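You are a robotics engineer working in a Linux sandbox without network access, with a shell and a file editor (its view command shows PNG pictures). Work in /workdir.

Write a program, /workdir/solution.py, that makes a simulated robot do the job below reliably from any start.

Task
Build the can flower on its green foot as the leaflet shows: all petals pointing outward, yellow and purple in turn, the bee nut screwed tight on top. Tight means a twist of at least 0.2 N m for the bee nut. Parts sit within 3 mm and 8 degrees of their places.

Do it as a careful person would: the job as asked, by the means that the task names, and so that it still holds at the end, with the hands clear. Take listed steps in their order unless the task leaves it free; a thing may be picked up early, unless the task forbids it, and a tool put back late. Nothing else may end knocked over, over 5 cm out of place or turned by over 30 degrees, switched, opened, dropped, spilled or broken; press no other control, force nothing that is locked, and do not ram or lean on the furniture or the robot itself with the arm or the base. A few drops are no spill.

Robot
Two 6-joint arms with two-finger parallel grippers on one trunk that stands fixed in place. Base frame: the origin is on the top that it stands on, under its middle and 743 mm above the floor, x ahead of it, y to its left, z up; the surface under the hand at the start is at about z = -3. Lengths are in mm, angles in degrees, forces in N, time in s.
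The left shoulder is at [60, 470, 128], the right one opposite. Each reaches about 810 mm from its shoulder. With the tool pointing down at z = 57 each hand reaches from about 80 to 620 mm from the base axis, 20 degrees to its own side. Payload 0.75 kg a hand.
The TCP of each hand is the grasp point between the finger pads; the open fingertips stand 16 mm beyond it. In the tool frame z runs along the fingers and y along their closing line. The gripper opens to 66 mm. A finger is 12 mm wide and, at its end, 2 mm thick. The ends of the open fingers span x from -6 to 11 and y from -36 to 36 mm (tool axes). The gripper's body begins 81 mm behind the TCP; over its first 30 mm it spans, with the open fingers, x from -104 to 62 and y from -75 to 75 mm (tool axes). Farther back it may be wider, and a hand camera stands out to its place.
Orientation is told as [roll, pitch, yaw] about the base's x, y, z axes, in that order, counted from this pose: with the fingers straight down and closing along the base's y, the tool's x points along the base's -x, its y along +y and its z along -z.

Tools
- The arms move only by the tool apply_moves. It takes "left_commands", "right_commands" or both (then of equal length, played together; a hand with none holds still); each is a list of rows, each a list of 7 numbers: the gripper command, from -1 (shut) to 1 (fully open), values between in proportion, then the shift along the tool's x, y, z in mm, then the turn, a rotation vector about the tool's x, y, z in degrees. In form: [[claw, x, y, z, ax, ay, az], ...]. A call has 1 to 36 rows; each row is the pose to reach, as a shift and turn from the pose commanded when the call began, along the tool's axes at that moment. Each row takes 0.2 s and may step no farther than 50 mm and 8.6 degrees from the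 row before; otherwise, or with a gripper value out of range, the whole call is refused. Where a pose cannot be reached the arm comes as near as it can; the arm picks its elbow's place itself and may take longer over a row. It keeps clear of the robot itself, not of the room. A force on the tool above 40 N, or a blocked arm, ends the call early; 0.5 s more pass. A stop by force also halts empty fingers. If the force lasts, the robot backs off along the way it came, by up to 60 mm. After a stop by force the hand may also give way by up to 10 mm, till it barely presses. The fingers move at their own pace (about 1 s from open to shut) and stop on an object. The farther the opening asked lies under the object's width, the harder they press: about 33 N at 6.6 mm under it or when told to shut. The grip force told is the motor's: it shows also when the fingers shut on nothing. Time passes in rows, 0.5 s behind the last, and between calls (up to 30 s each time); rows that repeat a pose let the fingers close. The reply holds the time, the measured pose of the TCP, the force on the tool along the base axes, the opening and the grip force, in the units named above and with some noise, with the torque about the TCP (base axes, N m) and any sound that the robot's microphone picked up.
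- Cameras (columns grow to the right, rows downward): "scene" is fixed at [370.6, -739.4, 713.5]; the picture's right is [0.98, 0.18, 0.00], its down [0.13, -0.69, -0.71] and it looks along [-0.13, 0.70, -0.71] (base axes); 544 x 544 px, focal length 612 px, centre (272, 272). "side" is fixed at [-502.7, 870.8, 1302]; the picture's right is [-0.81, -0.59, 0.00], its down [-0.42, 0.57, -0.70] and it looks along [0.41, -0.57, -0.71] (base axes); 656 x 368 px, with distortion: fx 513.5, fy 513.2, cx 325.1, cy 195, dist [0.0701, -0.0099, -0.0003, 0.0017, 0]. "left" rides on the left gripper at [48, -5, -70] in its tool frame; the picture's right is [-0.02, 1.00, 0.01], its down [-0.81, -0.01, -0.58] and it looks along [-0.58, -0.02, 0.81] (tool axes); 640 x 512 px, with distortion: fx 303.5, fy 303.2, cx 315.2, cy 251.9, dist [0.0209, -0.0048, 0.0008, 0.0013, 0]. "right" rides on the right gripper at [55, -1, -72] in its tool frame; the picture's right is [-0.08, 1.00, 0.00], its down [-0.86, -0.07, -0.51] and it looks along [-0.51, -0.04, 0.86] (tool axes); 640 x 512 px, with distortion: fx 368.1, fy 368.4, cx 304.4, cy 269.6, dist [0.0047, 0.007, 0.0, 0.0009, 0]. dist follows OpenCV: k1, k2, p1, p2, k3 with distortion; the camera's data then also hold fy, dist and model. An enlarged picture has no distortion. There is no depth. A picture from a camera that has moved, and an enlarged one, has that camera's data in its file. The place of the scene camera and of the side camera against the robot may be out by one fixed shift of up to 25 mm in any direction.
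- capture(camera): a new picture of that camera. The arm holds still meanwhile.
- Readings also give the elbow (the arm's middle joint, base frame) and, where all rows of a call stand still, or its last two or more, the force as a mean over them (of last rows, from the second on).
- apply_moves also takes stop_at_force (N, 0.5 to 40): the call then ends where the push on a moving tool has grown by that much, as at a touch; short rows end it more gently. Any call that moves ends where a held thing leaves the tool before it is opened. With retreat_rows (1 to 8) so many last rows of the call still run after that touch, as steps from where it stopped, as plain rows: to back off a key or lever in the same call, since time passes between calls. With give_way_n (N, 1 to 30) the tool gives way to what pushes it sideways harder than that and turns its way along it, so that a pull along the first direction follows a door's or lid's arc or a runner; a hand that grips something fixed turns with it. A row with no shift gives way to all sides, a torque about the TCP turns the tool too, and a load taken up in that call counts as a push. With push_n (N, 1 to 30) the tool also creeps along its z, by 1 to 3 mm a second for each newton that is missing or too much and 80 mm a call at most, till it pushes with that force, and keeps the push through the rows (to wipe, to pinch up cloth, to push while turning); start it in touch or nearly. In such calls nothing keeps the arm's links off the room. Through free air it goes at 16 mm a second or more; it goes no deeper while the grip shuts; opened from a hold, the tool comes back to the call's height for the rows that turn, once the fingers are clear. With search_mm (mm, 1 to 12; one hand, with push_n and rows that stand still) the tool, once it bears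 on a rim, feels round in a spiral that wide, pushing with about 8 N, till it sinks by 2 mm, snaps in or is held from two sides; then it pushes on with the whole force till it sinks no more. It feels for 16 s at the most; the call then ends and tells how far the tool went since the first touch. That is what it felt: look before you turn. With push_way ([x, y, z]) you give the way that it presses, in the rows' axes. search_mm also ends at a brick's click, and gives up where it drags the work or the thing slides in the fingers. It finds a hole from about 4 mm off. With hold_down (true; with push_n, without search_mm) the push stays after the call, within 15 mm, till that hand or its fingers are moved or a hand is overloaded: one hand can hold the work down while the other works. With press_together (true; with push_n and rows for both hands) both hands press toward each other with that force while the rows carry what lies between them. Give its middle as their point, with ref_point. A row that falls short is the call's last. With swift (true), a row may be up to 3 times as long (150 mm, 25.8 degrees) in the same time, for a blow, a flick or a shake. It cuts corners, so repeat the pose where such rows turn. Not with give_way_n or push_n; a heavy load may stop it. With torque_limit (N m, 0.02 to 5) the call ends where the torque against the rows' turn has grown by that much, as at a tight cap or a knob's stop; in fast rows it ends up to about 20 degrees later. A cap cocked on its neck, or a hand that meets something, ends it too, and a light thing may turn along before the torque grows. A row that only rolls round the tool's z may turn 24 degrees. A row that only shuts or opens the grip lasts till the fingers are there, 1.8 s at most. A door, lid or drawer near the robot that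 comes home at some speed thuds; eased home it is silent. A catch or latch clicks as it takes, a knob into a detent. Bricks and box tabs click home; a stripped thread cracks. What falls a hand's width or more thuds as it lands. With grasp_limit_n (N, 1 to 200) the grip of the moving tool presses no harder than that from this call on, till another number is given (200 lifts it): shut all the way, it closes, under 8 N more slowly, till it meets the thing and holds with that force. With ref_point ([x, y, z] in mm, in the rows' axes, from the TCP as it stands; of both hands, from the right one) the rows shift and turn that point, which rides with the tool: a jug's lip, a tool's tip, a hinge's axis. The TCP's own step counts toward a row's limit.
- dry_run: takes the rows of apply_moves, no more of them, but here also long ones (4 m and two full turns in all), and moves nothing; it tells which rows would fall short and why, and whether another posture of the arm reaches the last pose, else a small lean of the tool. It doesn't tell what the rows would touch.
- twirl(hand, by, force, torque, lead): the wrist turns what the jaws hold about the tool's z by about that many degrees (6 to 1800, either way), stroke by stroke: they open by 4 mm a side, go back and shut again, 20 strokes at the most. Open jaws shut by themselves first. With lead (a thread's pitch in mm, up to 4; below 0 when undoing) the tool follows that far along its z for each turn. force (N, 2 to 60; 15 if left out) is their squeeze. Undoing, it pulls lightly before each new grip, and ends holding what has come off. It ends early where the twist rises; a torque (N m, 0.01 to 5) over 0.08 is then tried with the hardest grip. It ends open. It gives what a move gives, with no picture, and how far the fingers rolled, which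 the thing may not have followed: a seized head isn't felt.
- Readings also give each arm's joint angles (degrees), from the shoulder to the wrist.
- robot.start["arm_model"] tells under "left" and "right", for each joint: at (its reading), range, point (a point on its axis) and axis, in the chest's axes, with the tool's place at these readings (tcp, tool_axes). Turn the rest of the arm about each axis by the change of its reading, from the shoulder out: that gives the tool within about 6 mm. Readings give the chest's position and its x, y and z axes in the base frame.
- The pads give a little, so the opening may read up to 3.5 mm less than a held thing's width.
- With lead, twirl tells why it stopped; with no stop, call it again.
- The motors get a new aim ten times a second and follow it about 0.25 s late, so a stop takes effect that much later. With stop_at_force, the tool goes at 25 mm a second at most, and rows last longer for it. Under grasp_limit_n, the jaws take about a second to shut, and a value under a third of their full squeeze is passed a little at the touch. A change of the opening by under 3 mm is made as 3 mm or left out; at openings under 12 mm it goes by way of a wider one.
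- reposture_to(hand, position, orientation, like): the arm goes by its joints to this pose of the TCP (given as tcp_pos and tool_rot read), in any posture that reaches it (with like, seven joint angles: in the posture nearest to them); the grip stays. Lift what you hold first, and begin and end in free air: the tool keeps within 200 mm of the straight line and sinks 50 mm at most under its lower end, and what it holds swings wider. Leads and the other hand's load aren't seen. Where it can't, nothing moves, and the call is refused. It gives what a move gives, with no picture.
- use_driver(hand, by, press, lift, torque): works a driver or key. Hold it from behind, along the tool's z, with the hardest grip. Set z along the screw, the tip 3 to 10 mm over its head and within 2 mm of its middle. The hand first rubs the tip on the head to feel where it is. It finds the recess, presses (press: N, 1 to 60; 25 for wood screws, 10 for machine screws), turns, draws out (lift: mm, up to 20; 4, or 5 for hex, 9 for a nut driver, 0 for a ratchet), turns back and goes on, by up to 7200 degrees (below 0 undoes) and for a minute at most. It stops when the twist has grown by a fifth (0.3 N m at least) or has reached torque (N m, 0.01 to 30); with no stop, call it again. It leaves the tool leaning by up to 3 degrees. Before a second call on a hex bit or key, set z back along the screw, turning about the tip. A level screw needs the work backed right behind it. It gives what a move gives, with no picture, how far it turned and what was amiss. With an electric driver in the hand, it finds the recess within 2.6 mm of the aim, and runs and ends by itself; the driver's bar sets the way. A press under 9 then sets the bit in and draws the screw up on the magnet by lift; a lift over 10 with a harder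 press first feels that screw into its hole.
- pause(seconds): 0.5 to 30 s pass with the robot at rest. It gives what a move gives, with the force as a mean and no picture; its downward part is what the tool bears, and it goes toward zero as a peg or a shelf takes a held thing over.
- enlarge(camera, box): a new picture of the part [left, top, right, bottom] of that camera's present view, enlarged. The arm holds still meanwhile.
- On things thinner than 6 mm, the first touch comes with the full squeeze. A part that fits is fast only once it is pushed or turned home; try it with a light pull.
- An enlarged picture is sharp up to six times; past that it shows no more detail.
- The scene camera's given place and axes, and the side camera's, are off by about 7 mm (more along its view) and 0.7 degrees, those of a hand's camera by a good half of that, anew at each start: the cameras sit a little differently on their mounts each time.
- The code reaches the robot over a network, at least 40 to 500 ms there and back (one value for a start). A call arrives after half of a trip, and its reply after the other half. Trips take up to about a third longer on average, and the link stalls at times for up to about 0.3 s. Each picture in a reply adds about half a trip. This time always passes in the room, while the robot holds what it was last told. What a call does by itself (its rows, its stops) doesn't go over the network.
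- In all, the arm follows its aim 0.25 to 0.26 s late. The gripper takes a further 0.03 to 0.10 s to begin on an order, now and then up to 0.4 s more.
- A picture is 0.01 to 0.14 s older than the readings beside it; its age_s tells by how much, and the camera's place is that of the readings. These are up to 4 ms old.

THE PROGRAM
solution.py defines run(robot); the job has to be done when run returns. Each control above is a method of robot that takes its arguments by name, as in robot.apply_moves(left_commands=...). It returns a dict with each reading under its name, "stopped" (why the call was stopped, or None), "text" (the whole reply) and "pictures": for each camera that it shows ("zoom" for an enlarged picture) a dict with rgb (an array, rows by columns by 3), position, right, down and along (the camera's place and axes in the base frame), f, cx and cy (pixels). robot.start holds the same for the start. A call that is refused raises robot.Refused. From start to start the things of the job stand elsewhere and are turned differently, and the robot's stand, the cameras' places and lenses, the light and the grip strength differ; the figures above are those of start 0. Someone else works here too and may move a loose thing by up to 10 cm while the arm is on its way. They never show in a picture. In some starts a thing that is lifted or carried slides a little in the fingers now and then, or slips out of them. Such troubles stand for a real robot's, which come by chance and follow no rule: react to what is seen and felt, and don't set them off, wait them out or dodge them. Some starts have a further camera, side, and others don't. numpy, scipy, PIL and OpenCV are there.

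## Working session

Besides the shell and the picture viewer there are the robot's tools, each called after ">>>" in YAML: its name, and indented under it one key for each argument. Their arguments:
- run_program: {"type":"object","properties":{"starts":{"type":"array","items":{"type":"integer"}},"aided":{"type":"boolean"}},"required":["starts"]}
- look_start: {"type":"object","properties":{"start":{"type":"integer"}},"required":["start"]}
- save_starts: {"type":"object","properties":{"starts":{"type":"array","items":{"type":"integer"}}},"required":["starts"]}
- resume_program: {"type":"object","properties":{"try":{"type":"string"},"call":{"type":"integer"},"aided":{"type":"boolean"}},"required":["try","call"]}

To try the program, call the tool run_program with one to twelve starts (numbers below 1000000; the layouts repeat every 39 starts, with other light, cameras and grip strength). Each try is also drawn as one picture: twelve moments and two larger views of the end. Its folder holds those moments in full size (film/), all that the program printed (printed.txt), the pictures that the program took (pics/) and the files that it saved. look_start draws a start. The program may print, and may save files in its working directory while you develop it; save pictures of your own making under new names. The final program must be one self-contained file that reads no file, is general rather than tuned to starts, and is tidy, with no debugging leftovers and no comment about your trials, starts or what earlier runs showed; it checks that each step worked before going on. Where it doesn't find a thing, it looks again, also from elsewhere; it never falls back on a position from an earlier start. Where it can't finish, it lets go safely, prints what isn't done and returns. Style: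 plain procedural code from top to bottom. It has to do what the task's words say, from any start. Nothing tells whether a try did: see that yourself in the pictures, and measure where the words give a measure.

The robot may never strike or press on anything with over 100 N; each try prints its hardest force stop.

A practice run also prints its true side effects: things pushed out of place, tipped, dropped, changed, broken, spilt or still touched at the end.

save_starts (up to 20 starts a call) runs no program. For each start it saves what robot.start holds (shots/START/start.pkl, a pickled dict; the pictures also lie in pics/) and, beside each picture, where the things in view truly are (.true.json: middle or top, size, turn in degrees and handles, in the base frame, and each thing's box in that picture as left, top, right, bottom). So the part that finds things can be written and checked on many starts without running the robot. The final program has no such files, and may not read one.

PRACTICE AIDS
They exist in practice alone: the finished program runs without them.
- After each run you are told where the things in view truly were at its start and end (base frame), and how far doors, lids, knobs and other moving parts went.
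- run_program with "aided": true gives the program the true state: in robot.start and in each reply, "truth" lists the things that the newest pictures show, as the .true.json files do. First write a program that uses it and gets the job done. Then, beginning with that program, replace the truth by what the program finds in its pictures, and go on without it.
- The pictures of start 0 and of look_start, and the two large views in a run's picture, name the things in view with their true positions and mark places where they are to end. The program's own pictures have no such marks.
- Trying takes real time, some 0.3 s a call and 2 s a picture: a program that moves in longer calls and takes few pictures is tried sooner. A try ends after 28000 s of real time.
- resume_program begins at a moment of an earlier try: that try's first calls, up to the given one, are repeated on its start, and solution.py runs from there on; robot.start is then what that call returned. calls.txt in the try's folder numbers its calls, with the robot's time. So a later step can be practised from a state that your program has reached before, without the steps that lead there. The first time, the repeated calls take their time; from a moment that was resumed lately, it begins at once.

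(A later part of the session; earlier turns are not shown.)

View /workdir/view/a.png

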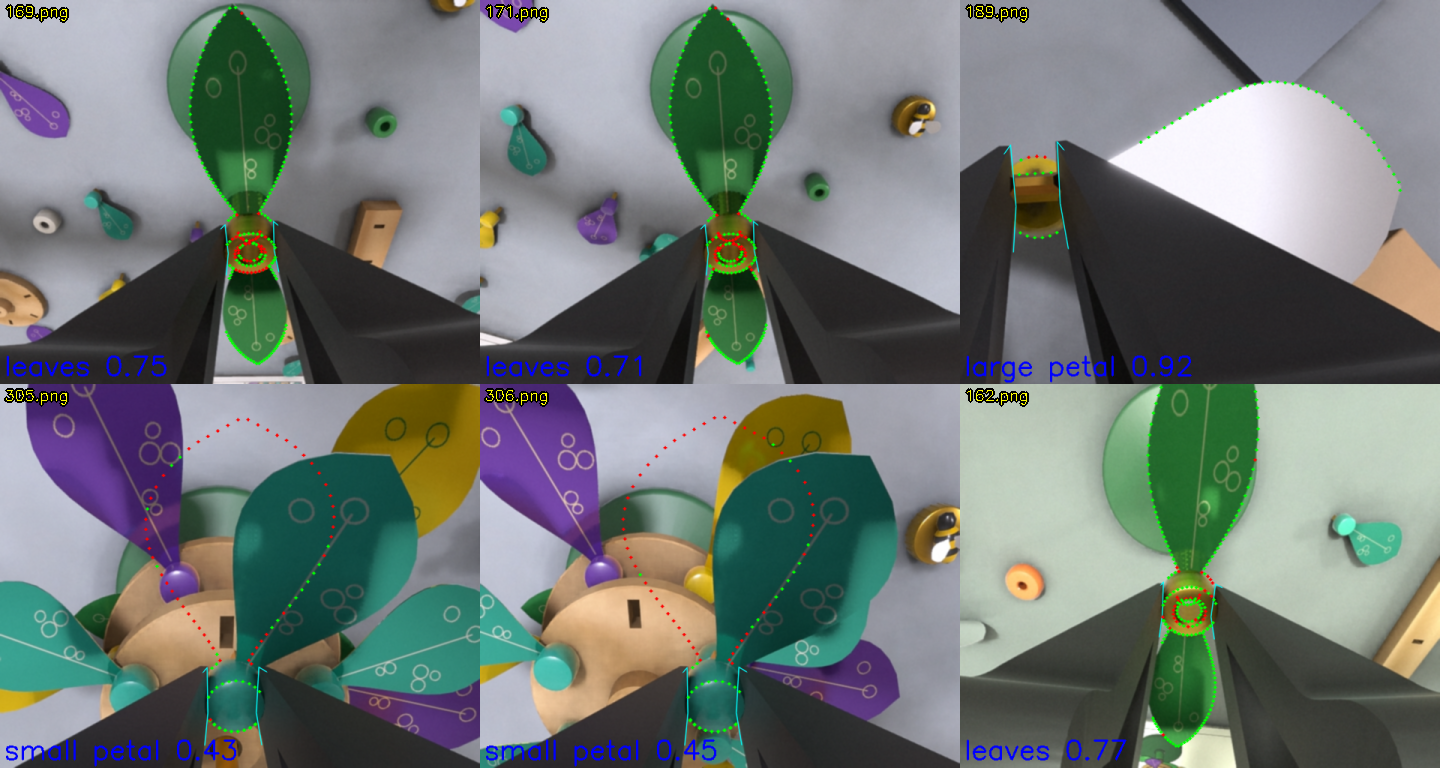

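```bash
cd /workdir && wc src/*.py && cat src/00_head.py src/10_arm.py src/20_shapes.py
```

```text
   107    400   3031 src/00_head.py
   263   1598  12796 src/10_arm.py
   150   1120   9080 src/20_shapes.py
   124    915   6527 src/30_space.py
   158    811   7092 src/40_pictures.py
   227   1548  12740 src/50_fitting.py
    63    360   3220 src/55_map.py
   262   1544  13349 src/60_survey.py
   208   1293  11275 src/65_looking.py
   263   1707  13358 src/70_planning.py
   233   1230  10482 src/80_handling.py
   169    957   8011 src/85_nut.py
   166    767   6836 src/90_job.py
  2393  14250 117797 total
"""Builds the can flower with two arms and their hand cameras.

Lengths are in mm and angles in degrees. Poses are 4 x 4 matrices, in the base frame unless told otherwise.
"""
import itertools

import cv2
import numpy as np
from numpy.linalg import inv, norm
from scipy.optimize import linear_sum_assignment
from scipy.spatial import ConvexHull, cKDTree
from scipy.spatial.transform import Rotation

HANDS = ("left", "right")
UP = np.array([0.0, 0.0, 1.0])

LINK = {}    # the robot and its latest readings
ARMS = {}    # for each hand: its command, friction and calibration
WORLD = {}   # what has been seen on the table
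SHAPES = {}  # the models of the parts, at their present size


class Setback(Exception):
    """A step did not work; it may be tried again."""


def attempt(step, *arguments):
    """Takes a step, and tells of a setback in it. Pictures that make no sense count as one."""
    try:
        step(*arguments)
    except (Setback, ValueError, IndexError, cv2.error) as setback:
        print(f"Setback: {setback}.")


# ---------------------------------------------------------------- geometry

def rot(vector):
    return Rotation.from_rotvec(np.radians(vector)).as_matrix()


def rot_vector(matrix):
    return np.degrees(Rotation.from_matrix(matrix).as_rotvec())


def frame(matrix=None, place=(0, 0, 0)):
    pose = np.eye(4)
    if matrix is not None:
        pose[:3, :3] = matrix
    pose[:3, 3] = place
    return pose


def shift(x=0.0, y=0.0, z=0.0):
    return frame(None, (x, y, z))


def turn(axis, angle):
    """A turn about "x", "y" or "z"."""
    i, j = {"x": (1, 2), "y": (2, 0), "z": (0, 1)}[axis]
    pose = np.eye(4)
    pose[i, i] = pose[j, j] = np.cos(np.radians(angle))
    pose[j, i] = np.sin(np.radians(angle))
    pose[i, j] = -pose[j, i]
    return pose


def nudge(six):
    return frame(rot(six[3:6]), six[:3])


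def six_of(pose):
    return np.r_[pose[:3, 3], rot_vector(pose[:3, :3])]


def moved(pose, points):
    return np.asarray(points) @ pose[:3, :3].T + pose[:3, 3]


def unit(vector):
    return vector / (norm(vector, axis=-1, keepdims=True) + 1e-12)


def wrap(angle, period=360.0):
    return (angle + period / 2) % period - period / 2


def bearing(vector):
    return np.degrees(np.arctan2(vector[1], vector[0]))


def angle_between(a, b):
    return np.degrees(np.arctan2(norm(np.cross(a, b)), np.dot(a, b)))


def aligned(pose, axis):
    """The pose turned the shortest way about its origin till its z runs along the axis."""
    swing = unit(np.cross(pose[:3, 2], axis)) * angle_between(pose[:3, 2], axis)
    return frame(rot(swing) @ pose[:3, :3], pose[:3, 3])


def straight(start, end, step=12.0, swing=6.0):
    """Poses along the straight way from start (left out) to end."""
    way, twist = end[:3, 3] - start[:3, 3], rot_vector(start[:3, :3].T @ end[:3, :3])
    count = max(1, int(np.ceil(max(norm(way) / step, norm(twist) / swing))))
    return [frame(start[:3, :3] @ rot(twist * t), start[:3, 3] + way * t) for t in np.arange(1, count + 1) / count]


# ---------------------------------------------------------------- the arms

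JOINTS = [0, 1, 3, 4, 5, 6]
UPPER_ARM, FOREARM, HAND_LENGTH = np.array([59.55, 0.0, 300.0]), 300.0, 199.75
LOWEST = np.array([-165.0, -95.0, 26.0, -165.0, 14.0, -170.0])
HIGHEST = np.array([165.0, 66.0, 170.0, 165.0, 121.0, 170.0])
FULL_GAP = 66.0

# The joints stick and slip. For each: its shortest step, and the scatter of its stops.
LEAST_STEP = np.array([0.20, 0.25, 0.40, 0.30, 0.30, 0.30])
SCATTER = np.array([0.07, 0.10, 0.16, 0.11, 0.12, 0.13])
# By how much the joints' sag and friction differ from posture to posture.
WANDER = np.array([0.05, 0.15, 0.15, 0.10, 0.10, 0.10, 0.03, 0.10, 0.08, 0.05, 0.05, 0.05])
STIFFNESS = np.array([0.65, 3.9, 3.4, 1.15, 0.55, 0.15])  # N m for each degree
SHOULDER = np.eye(6)[1]


def set_up_arms(robot):
    LINK.update(robot=robot, last=robot.start)
    for hand in HANDS:
        model = robot.start["arm_model"][hand]
        side = np.sign(model["axis"][0][2])
        ARMS[hand] = dict(
            shoulder=np.add(model["point"][1], np.round(robot.start["chest position"])),
            signs=np.array([side, 1, 1, side, 1, side]), offsets=np.zeros(6), gap=FULL_GAP, load=None,
            friction=np.zeros(12), shake=0.0, casts=[], finger_score=0.0)
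        forget_command(hand)
        mount = inv(read_pose(hand)) @ camera_frame(robot.start["pictures"][hand])
        ARMS[hand].update(told_mount=mount, sighted_mount=mount, mount=mount, lens=lens_of(robot.start["pictures"][hand]))


def forget_command(hand):
    """Takes the commanded pose, which the robot does not tell, to lie somewhere near the one that is read."""
    ARMS[hand].update(command=read_pose(hand), doubt=np.diag(np.r_[5, 5, 7, 0.6, 0.6, 0.4, WANDER] ** 2))


def read_pose(hand):
    turned = Rotation.from_euler("xyz", LINK["last"][hand + "_tool_rot"], degrees=True).as_matrix()
    return frame(turned, LINK["last"][hand + "_tcp_pos"]) @ turn("y", 180)


def camera_frame(picture):
    axes = np.array([picture["right"], picture["down"], picture["along"]]).T
    return frame(Rotation.from_matrix(axes).as_matrix(), picture["position"])


def lens_of(picture):
    return dict(focal=picture["f"], centre=np.array([picture["cx"], picture["cy"]]) - 0.5,
                size=np.array(np.shape(picture["rgb"])[1::-1]))


def other(hand):
    return HANDS[1 - HANDS.index(hand)]


def forward(hand, joints):
    q = joints * ARMS[hand]["signs"]
    elbow = shift(*ARMS[hand]["shoulder"]) @ turn("z", q[0]) @ turn("y", q[1]) @ shift(*UPPER_ARM)
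    wrist = elbow @ turn("y", q[2]) @ shift(z=FOREARM) @ turn("z", q[3]) @ turn("y", q[4])
    return wrist @ turn("z", q[5]) @ shift(z=HAND_LENGTH)


def inverse(hand, poses):
    """The joint angles, elbow up, for one pose or for a stack of them."""
    poses = np.asarray(poses)
    x, y, z = np.moveaxis(poses[..., :3, 3] - HAND_LENGTH * poses[..., :3, 2] - ARMS[hand]["shoulder"], -1, 0)
    upper, crook = norm(UPPER_ARM), np.arctan2(UPPER_ARM[0], UPPER_ARM[2])
    bend = np.arccos(np.clip((x * x + y * y + z * z - upper ** 2 - FOREARM ** 2) / (2 * upper * FOREARM), -1, 1))
    waist = np.arctan2(y, x)
    lean = np.arctan2(np.hypot(x, y), z) - np.arctan2(FOREARM * np.sin(bend), upper + FOREARM * np.cos(bend))
    forearm = Rotation.from_euler("ZY", np.stack([waist, lean + bend], -1)).as_matrix()
    rest = np.swapaxes(forearm, -1, -2) @ poses[..., :3, :3]
    joints = [waist, lean - crook, bend + crook, np.arctan2(rest[..., 1, 2], rest[..., 0, 2]),
              np.arccos(np.clip(rest[..., 2, 2], -1, 1)), np.arctan2(rest[..., 2, 1], -rest[..., 2, 0])]
< truncated lines 239-320 >
....zeros(6), WANDER] ** 2 * (1 - kept ** 2))
    reach, swing = (140.0, 24.0) if options.get("swift") else (48.0, 8.3)
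    stretch, poses, shake = np.zeros(6), [arm["command"]], arm["shake"]
    for joints, step in zip(path, np.diff([start, *path], axis=0)):
        stretch = np.where(step * stretch < 0, 0, stretch) + step
        pose = forward(hand, order_for(hand, joints, np.clip(stretch / 0.1, -1, 1)))
        shake = 0.6 * shake + 0.025 * norm((pose - poses[-1])[:3, 3])
        poses += straight(poses[-1], pose, reach, swing)
    arm["shake"] = shake
    send(hand, poses[1:] + poses[-1:] * rest, **options)
    if free and rest:
        slide = read_joints(hand) - path[-1] + stretch
        learn_friction(hand, np.where(np.abs(stretch) >= LEAST_STEP, np.sign(stretch), np.sign(slide) * (np.abs(slide) > 0.2)))


def learn_friction(hand, way):
    """Learns from where the sliding joints stopped how the command truly stands, and how they sag and drag."""
    arm, joints = ARMS[hand], read_joints(hand)
    orders = inverse(hand, [nudge(step) @ arm["command"] for step in np.eye(7, 6) / 100])
    slopes = np.c_[100 * wrap(orders[:6] - orders[6]).T, np.eye(6), -np.diag(way)] * np.abs(way)[:, None]
    miss = wrap(order_for(hand, joints, way) - orders[6]) * np.abs(way)
    shaking = np.diag(np.r_[np.full(3, 0.7 + arm["shake"]), np.zeros(15)] ** 2)
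    expected = slopes @ (arm["doubt"] + shaking) @ slopes.T + np.diag(SCATTER ** 2)
    gain = arm["doubt"] @ slopes.T @ inv(expected)
    change = gain @ miss / max(1.0, np.sqrt(miss @ inv(expected) @ miss) / 6)
    arm.update(command=nudge(change[:6]) @ arm["command"], friction=arm["friction"] + change[6:],
               doubt=arm["doubt"] - gain @ expected @ gain.T)


def glide(hand, goal, step=12.0, rest=1, free=True):
    """Moves the tool in a straight line."""
    path = joints_for(hand, straight(tool_pose(hand), goal, step))
    if joint_room(path).min() < -3 or np.abs(np.diff([read_joints(hand), *path], axis=0)).max() > 45:
        raise Setback("the way is out of reach")
    follow(hand, path, rest, free)


def step_joints(hand, change, free=True):
    """Moves some joints and leaves the others stuck. Too short a step takes a run-up."""
    start = read_joints(hand)
    run_up = start - 1.3 * LEAST_STEP * np.sign(change) * (np.abs(change) < LEAST_STEP)
    count = int(np.clip(np.abs(start + change - run_up).max() / 0.45, 1, 5))
    path = [run_up] * (2 if np.any(run_up != start) else 0)
    follow(hand, path + list(np.linspace(run_up, start + change, count + 1)[1:]), free=free)


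def sinking_way(hand, joints, point):
    """How a point that rides with the tool moves for one degree of the shoulder."""
    return moved(pose_at(hand, joints + SHOULDER / 2), point) - moved(pose_at(hand, joints - SHOULDER / 2), point)


def poised(hand, goal, point, rise):
    """The tool pose from which the shoulder alone lowers a point by so much to where the goal puts it."""
    joints = joints_for(hand, goal)
    return pose_at(hand, joints + SHOULDER * rise / sinking_way(hand, joints, point)[2])


def miss_of(hand, goal, point):
    """How far a point that rides with the tool lies from where the goal puts it."""
    return moved(tool_pose(hand), point) - moved(goal, point)


def aiming_errors(hand, joints, goal, point, across):
    """The errors across the shoulder's way, in height and in turn, as shares of what will do."""
    pose, way = pose_at(hand, joints), sinking_way(hand, joints, point)
    miss = moved(pose, point) - moved(goal, point)
    return np.r_[(miss - way * miss[2] / way[2])[:2] / across, miss[2] / 2.2, six_of(inv(goal) @ pose)[3:] / 2.0]


def settle(hand, goal, point, across, tries=10):
    """Brings a point that rides with the tool to where the goal puts it, by as few joints as will do."""
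    subsets = [np.array(subset) for subset in itertools.product((0, 1), repeat=6) if any(subset)]
    for number in range(tries):
        joints = read_joints(hand)
        errors = aiming_errors(hand, joints, goal, point, across)
        if max(norm(errors[:2]), abs(errors[2]), norm(errors[3:])) < 1 + 0.2 * max(number - 4, 0):
            return
        slopes = np.stack([aiming_errors(hand, joints + step, goal, point, across) - errors for step in np.eye(6) / 10], 1) * 10
        changes = [-np.linalg.solve(slopes.T @ slopes * np.outer(subset, subset) + 0.01 * np.eye(6), errors @ slopes * subset)
                   for subset in subsets]
        costs = [norm(errors + slopes @ change) ** 2 + norm(slopes * SCATTER * subset) ** 2
                 + 0.25 * np.sum(subset * (np.abs(change) < LEAST_STEP)) for subset, change in zip(subsets, changes)]
        step_joints(hand, changes[np.argmin(costs)] * subsets[np.argmin(costs)])
    raise Setback("the arm does not settle")


def dip(hand, goal, point, free=True):
    """Lowers a point that rides with the tool to the goal's height by the shoulder. Tells how far it stays short."""
    rate = sinking_way(hand, read_joints(hand), point)[2]
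    step_joints(hand, SHOULDER * -miss_of(hand, goal, point)[2] / rate, free)
    return miss_of(hand, goal, point)[2]


def set_gap(hand, gap):
    """Moves the fingers, with all joints left slack in the middles of their dead bands."""
    arm = ARMS[hand]
    slack = straight(arm["command"], forward(hand, order_for(hand, read_joints(hand), 0)), 48.0, 8.3)
    send(hand, slack + slack[-1:], last_gap=gap)


def swing_path(hand, start, end):
    """A straight way in joint space, in steps of one row."""
    poses = [forward(hand, start + (end - start) * t) for t in np.linspace(0, 1, 7)]
    steps = np.array([six_of(inv(a) @ b) for a, b in zip(poses, poses[1:])])
    count = int(6 * max(norm(steps[:, :3], axis=1).max() / 45, norm(steps[:, 3:], axis=1).max() / 16)) + 1
    return [start + (end - start) * t for t in np.arange(1, count + 1) / count]


# ---------------------------------------------------------------- the parts' shapes
# A piece is a convex solid with sampled edges. An edge sample holds its point, its direction, the normals of
# the faces on its two sides, and its sharpness: 1 for a ridge, -1 for a hollow, 0 if it shows only in outline.

STACK = ["bead", "leaves", "bead", "large disc", "spacer", "small disc", "dome", "bee"]
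PETAL_OF = {"large disc": "large petal", "small disc": "small petal"}
KIT = {("foot", "green"): 1, ("bead", "green"): 2, ("leaves", "green"): 1, ("large disc", "wood"): 1,
       ("large petal", "purple"): 3, ("large petal", "yellow"): 3, ("spacer", "white"): 1,
       ("small disc", "wood"): 1, ("small petal", "teal"): 6, ("dome", "orange"): 1, ("bee", "brass"): 1}
LARGE_BLADE = [2.2, 3.4, 5.5, 7.7, 10.1, 12.5, 14.75, 16.7, 18.05, 18.7, 18.2, 16.6, 13.4, 8.5, 0]
SMALL_BLADE = [2.2, 3.1, 4.6, 6.3, 8.15, 10.0, 11.7, 13.2, 14.3, 14.7, 14.35, 13.0, 10.55, 6.7, 0]
LEAF_BLADE = [3.0, 4.75, 6.5, 8.15, 9.55, 10.7, 11.5, 11.9, 11.9, 11.45, 10.5, 9.0, 6.95, 4.3, 0]


def circle(radius, height, count, start=0.0):
    angles = np.radians(start) + np.arange(count) * 2 * np.pi / count
    return np.c_[radius * np.cos(angles), radius * np.sin(angles), np.full(count, float(height))]


def between(a, b, spacing):
    count = max(1, int(round(norm(np.subtract(b, a)) / spacing)))
    return np.add(a, np.outer((np.arange(count) + 0.5) / count, np.subtract(b, a)))


def edge_samples(points, ways, first, second, sharp):
    columns = [np.broadcast_to(column, points.shape) for column in (points, ways, first, second)]
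    return np.c_[np.hstack(columns), np.full(len(points), float(sharp))]


def turned_piece(profile, sharp=(), painted=True):
    """A round piece, from (radius, height) pairs that run up its outside and then inward."""
    profile = np.array(profile, float)
    normals = unit(np.diff(profile, axis=0)[:, ::-1] * [1, -1])
    edges, skin = [], []
    for i in range(1, len(profile) - 1):
        count = int(np.clip(5 * profile[i, 0], 20, 110))
        hollow = np.linalg.det(normals[i - 1:i + 1]) < -0.5
        edges.append(edge_samples(circle(*profile[i], count), circle(1, 0, count, 90), circle(*normals[i - 1], count),
                                  circle(*normals[i], count), -1 if hollow else i in sharp))
    for low, high, normal in zip(profile, profile[1:], normals):
        for radius, height in between(low, high, 3.0):
            count = int(2 * radius) + 3
            skin.append(np.c_[circle(radius, height, count), circle(*normal, count)])
        if high[1] - low[1] > 1.4:
            for spot in between(low, high, max(1.1, norm(high - low) / 45)):
                edges.append(edge_samples(circle(*spot, 48), circle(*unit(high - low), 48), circle(*normal, 48, -3.75),
                                          circle(*normal, 48, 3.75), False))
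    corners = np.vstack([circle(radius, height, 14) for radius, height in profile])
    return dict(edges=np.vstack(edges), skin=np.vstack(skin), corners=corners, painted=painted)


def blade_piece(pose, length, widths):
    side = np.c_[np.linspace(0, length, len(widths)), widths, np.zeros(len(widths))]
    rim = moved(pose, np.vstack([side, side[-2::-1] * [1, -1, 1]]))
    edges = [edge_samples(between(a, b, 1.6), unit(b - a), pose[:3, 2], -pose[:3, 2], True)
             for a, b in zip(rim, rim[1:])]
    face = np.vstack([np.linspace(spot, spot * [1, -1, 1], int(spot[1] / 1.6) + 1) for spot in side])
    skin = np.c_[moved(pose, face), np.tile(pose[:3, 2], (len(face), 1))]
    return dict(edges=np.vstack(edges), skin=skin, corners=np.vstack([rim, rim - 0.3 * pose[:3, 2]]), painted=True)


def tab_piece():
    quarters = np.array([[1, 1, 1], [-1, 1, 1], [-1, -1, 1], [1, -1, 1]])
    top, knee, tip = quarters * [4, 1.5, 0], quarters * [4, 1.5, -7.7], quarters * [2.8, 0.3, -9.7]
    walls, slopes = circle(1, 0, 4, 90), circle(0.86, -0.51, 4, 90)
    edges, skin = [], []
    for i in range(4):
        j = (i + 1) % 4
        for a, b, first, second in ((top[j], knee[j], walls[i], walls[j]), (knee[j], tip[j], slopes[i], slopes[j]),
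                                    (knee[i], knee[j], walls[i], slopes[i]), (tip[i], tip[j], slopes[i], -UP)):
            edges.append(edge_samples(between(a, b, 1.1), unit(b - a), first, second, False))
        skin.append(np.c_[np.vstack([between(top[i], knee[i], 3), tip[i]]), np.tile(walls[i], (4, 1))])
    return dict(edges=np.vstack(edges), skin=np.vstack(skin), corners=np.vstack([top, knee, tip]), painted=False)


def plate_piece(radius):
    piece = turned_piece([(4.5, 0), (radius - 0.6, 0), (radius, 0.55), (radius, 9.4), (radius - 0.6, 10), (10, 10)])
    for angle in range(0, 360, 60):
        slot = moved(turn("z", angle) @ shift(radius - 8, 0, 10),
                     [[-4.23, -1.73, 0], [4.23, -1.73, 0], [4.23, 1.73, 0], [-4.23, 1.73, 0]])
        sides = [edge_samples(between(a, b, 1.2), unit(b - a), UP, UP, True) for a, b in zip(slot, slot[[1, 2, 3, 0]])]
        piece["edges"] = np.vstack([piece["edges"], *sides])
    return piece


def bead_piece(radius, height, foot, crown):
    """A bored piece. Foot and crown give the rounding of an end: its ring's radius and depth, and its height."""
    profile = [(3.45, 2), (3.45, 1.05), (4.5, 0), (foot[0], foot[1]), (radius, foot[2]), (radius, height - crown[2]),
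               (crown[0], height - crown[1]), (4.5, height), (3.45, height - 1.05), (3.45, height - 2)]
    return turned_piece(profile, sharp=(1, 2, 3, 6, 7, 8))


def design():
    """The pieces of each kind of part at full size."""
    knob = turned_piece([(0, 0), (5.55, 0), (5.88, 0.4), (5.88, 9.5), (5.55, 10), (0, 10)], sharp=(4,))
    root = shift(4, 0, 1.5) @ turn("y", -14)
    leaf = shift(6.8, 0, 1.65) @ turn("y", -10.1)
    hub = turned_piece([(10.5, 10), (10, 10), (10, 21), (9, 22), (4.45, 22), (3.45, 20.95), (3.45, 20)], (3, 4, 5))
    figure = turned_piece([(0, 12.5), (10, 14), (11.5, 18), (11.5, 26), (0, 27)], painted=False)
    return {
        "foot": [turned_piece([(49, 0), (49.75, 0.55), (49.75, 10.8), (49.15, 11.9), (11, 18.4), (0, 18.4)]),
                 turned_piece([(3.5, 18.4), (2.92, 18.4), (2.92, 151), (1.9, 152.6), (0, 152.6)], painted=False)],
        "bead": [bead_piece(9, 22, (8.1, 0.9, 3), (8.1, 0.9, 3))],
        "spacer": [bead_piece(10, 14, (9.4, 0.6, 2), (9.4, 0.6, 2))],
        "dome": [bead_piece(14, 12, (13.2, 0, 0.8), (12, 0.95, 3.4))],
        "leaves": [dict(bead_piece(7.95, 12, (7.6, 0.3, 0.9), (7.6, 0.3, 0.9)), painted=False),
                   blade_piece(leaf, 54, LEAF_BLADE), blade_piece(turn("z", 180) @ leaf, 54, LEAF_BLADE)],
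        "large disc": [plate_piece(42), hub],
        "small disc": [plate_piece(36), hub],
        "large petal": [knob, tab_piece(), blade_piece(root, 60, LARGE_BLADE)],
        "small petal": [knob, tab_piece(), blade_piece(root, 42, SMALL_BLADE)],
        "bee": [turned_piece([(3, 0), (12.3, 0), (12.85, 1), (12.85, 10.9), (12.55, 12), (0, 12)], sharp=(4,)),
                dict(figure, edges=np.zeros((0, 13)))]}


def planes_of(corners):
    return np.unique(ConvexHull(corners).equations.round(4), axis=0)


def build_shapes(scale):
    WORLD["scale"] = scale
    for kind, pieces in design().items():
        corners = [piece["corners"] * scale for piece in pieces]
        hull = np.vstack(corners)
        shape = dict(corners=corners, planes=[planes_of(points) for points in corners], height=hull[:, 2].max(),
                     middle=(hull.min(0) + hull.max(0)) / 2, hull=hull[ConvexHull(hull).vertices])
        shape["radius"] = norm(hull - shape["middle"], axis=1).max()
        for name in ("edges", "skin"):
            shape[name] = np.vstack([piece[name] for piece in pieces])
            shape[name][:, :3] *= scale
            shape[name + " piece"] = np.repeat(range(len(pieces)), [len(piece[name]) for piece in pieces])
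        shape["painted"] = np.array([piece["painted"] for piece in pieces])[shape["skin piece"]]
        shape["period"] = 360 if "petal" in kind else 60 if "disc" in kind else 180 if kind == "leaves" else 0
        shape["rests"] = {name: shift(z=-moved(pose, hull)[:, 2].min()) @ pose for name, pose in leanings(kind).items()}
        SHAPES[kind] = shape


def leanings(kind):
    """The ways in which a part can lie on the table."""
    upright, over = np.eye(4), turn("x", 180)
    if "petal" in kind:
        nod, rise, flop = (22.6, 17.8, 5.1) if kind == "large petal" else (26.2, 16.7, 1.9)
        return {"upright": turn("y", nod), "on its tab": upright, "over": turn("y", -flop) @ over,
                "left side": turn("y", -rise) @ turn("x", -90), "right side": turn("y", -rise) @ turn("x", 90)}
    if "disc" in kind:
        return {"upright": upright, "over": turn("x", 160 if kind == "large disc" else 156)}
    lying = {"bead": ["side"], "spacer": ["side"], "dome": ["side", "over"], "bee": ["side"], "leaves": ["over"]}
    return {"upright": upright, **{name: over if name == "over" else turn("x", 90) for name in lying.get(kind, [])}}
```

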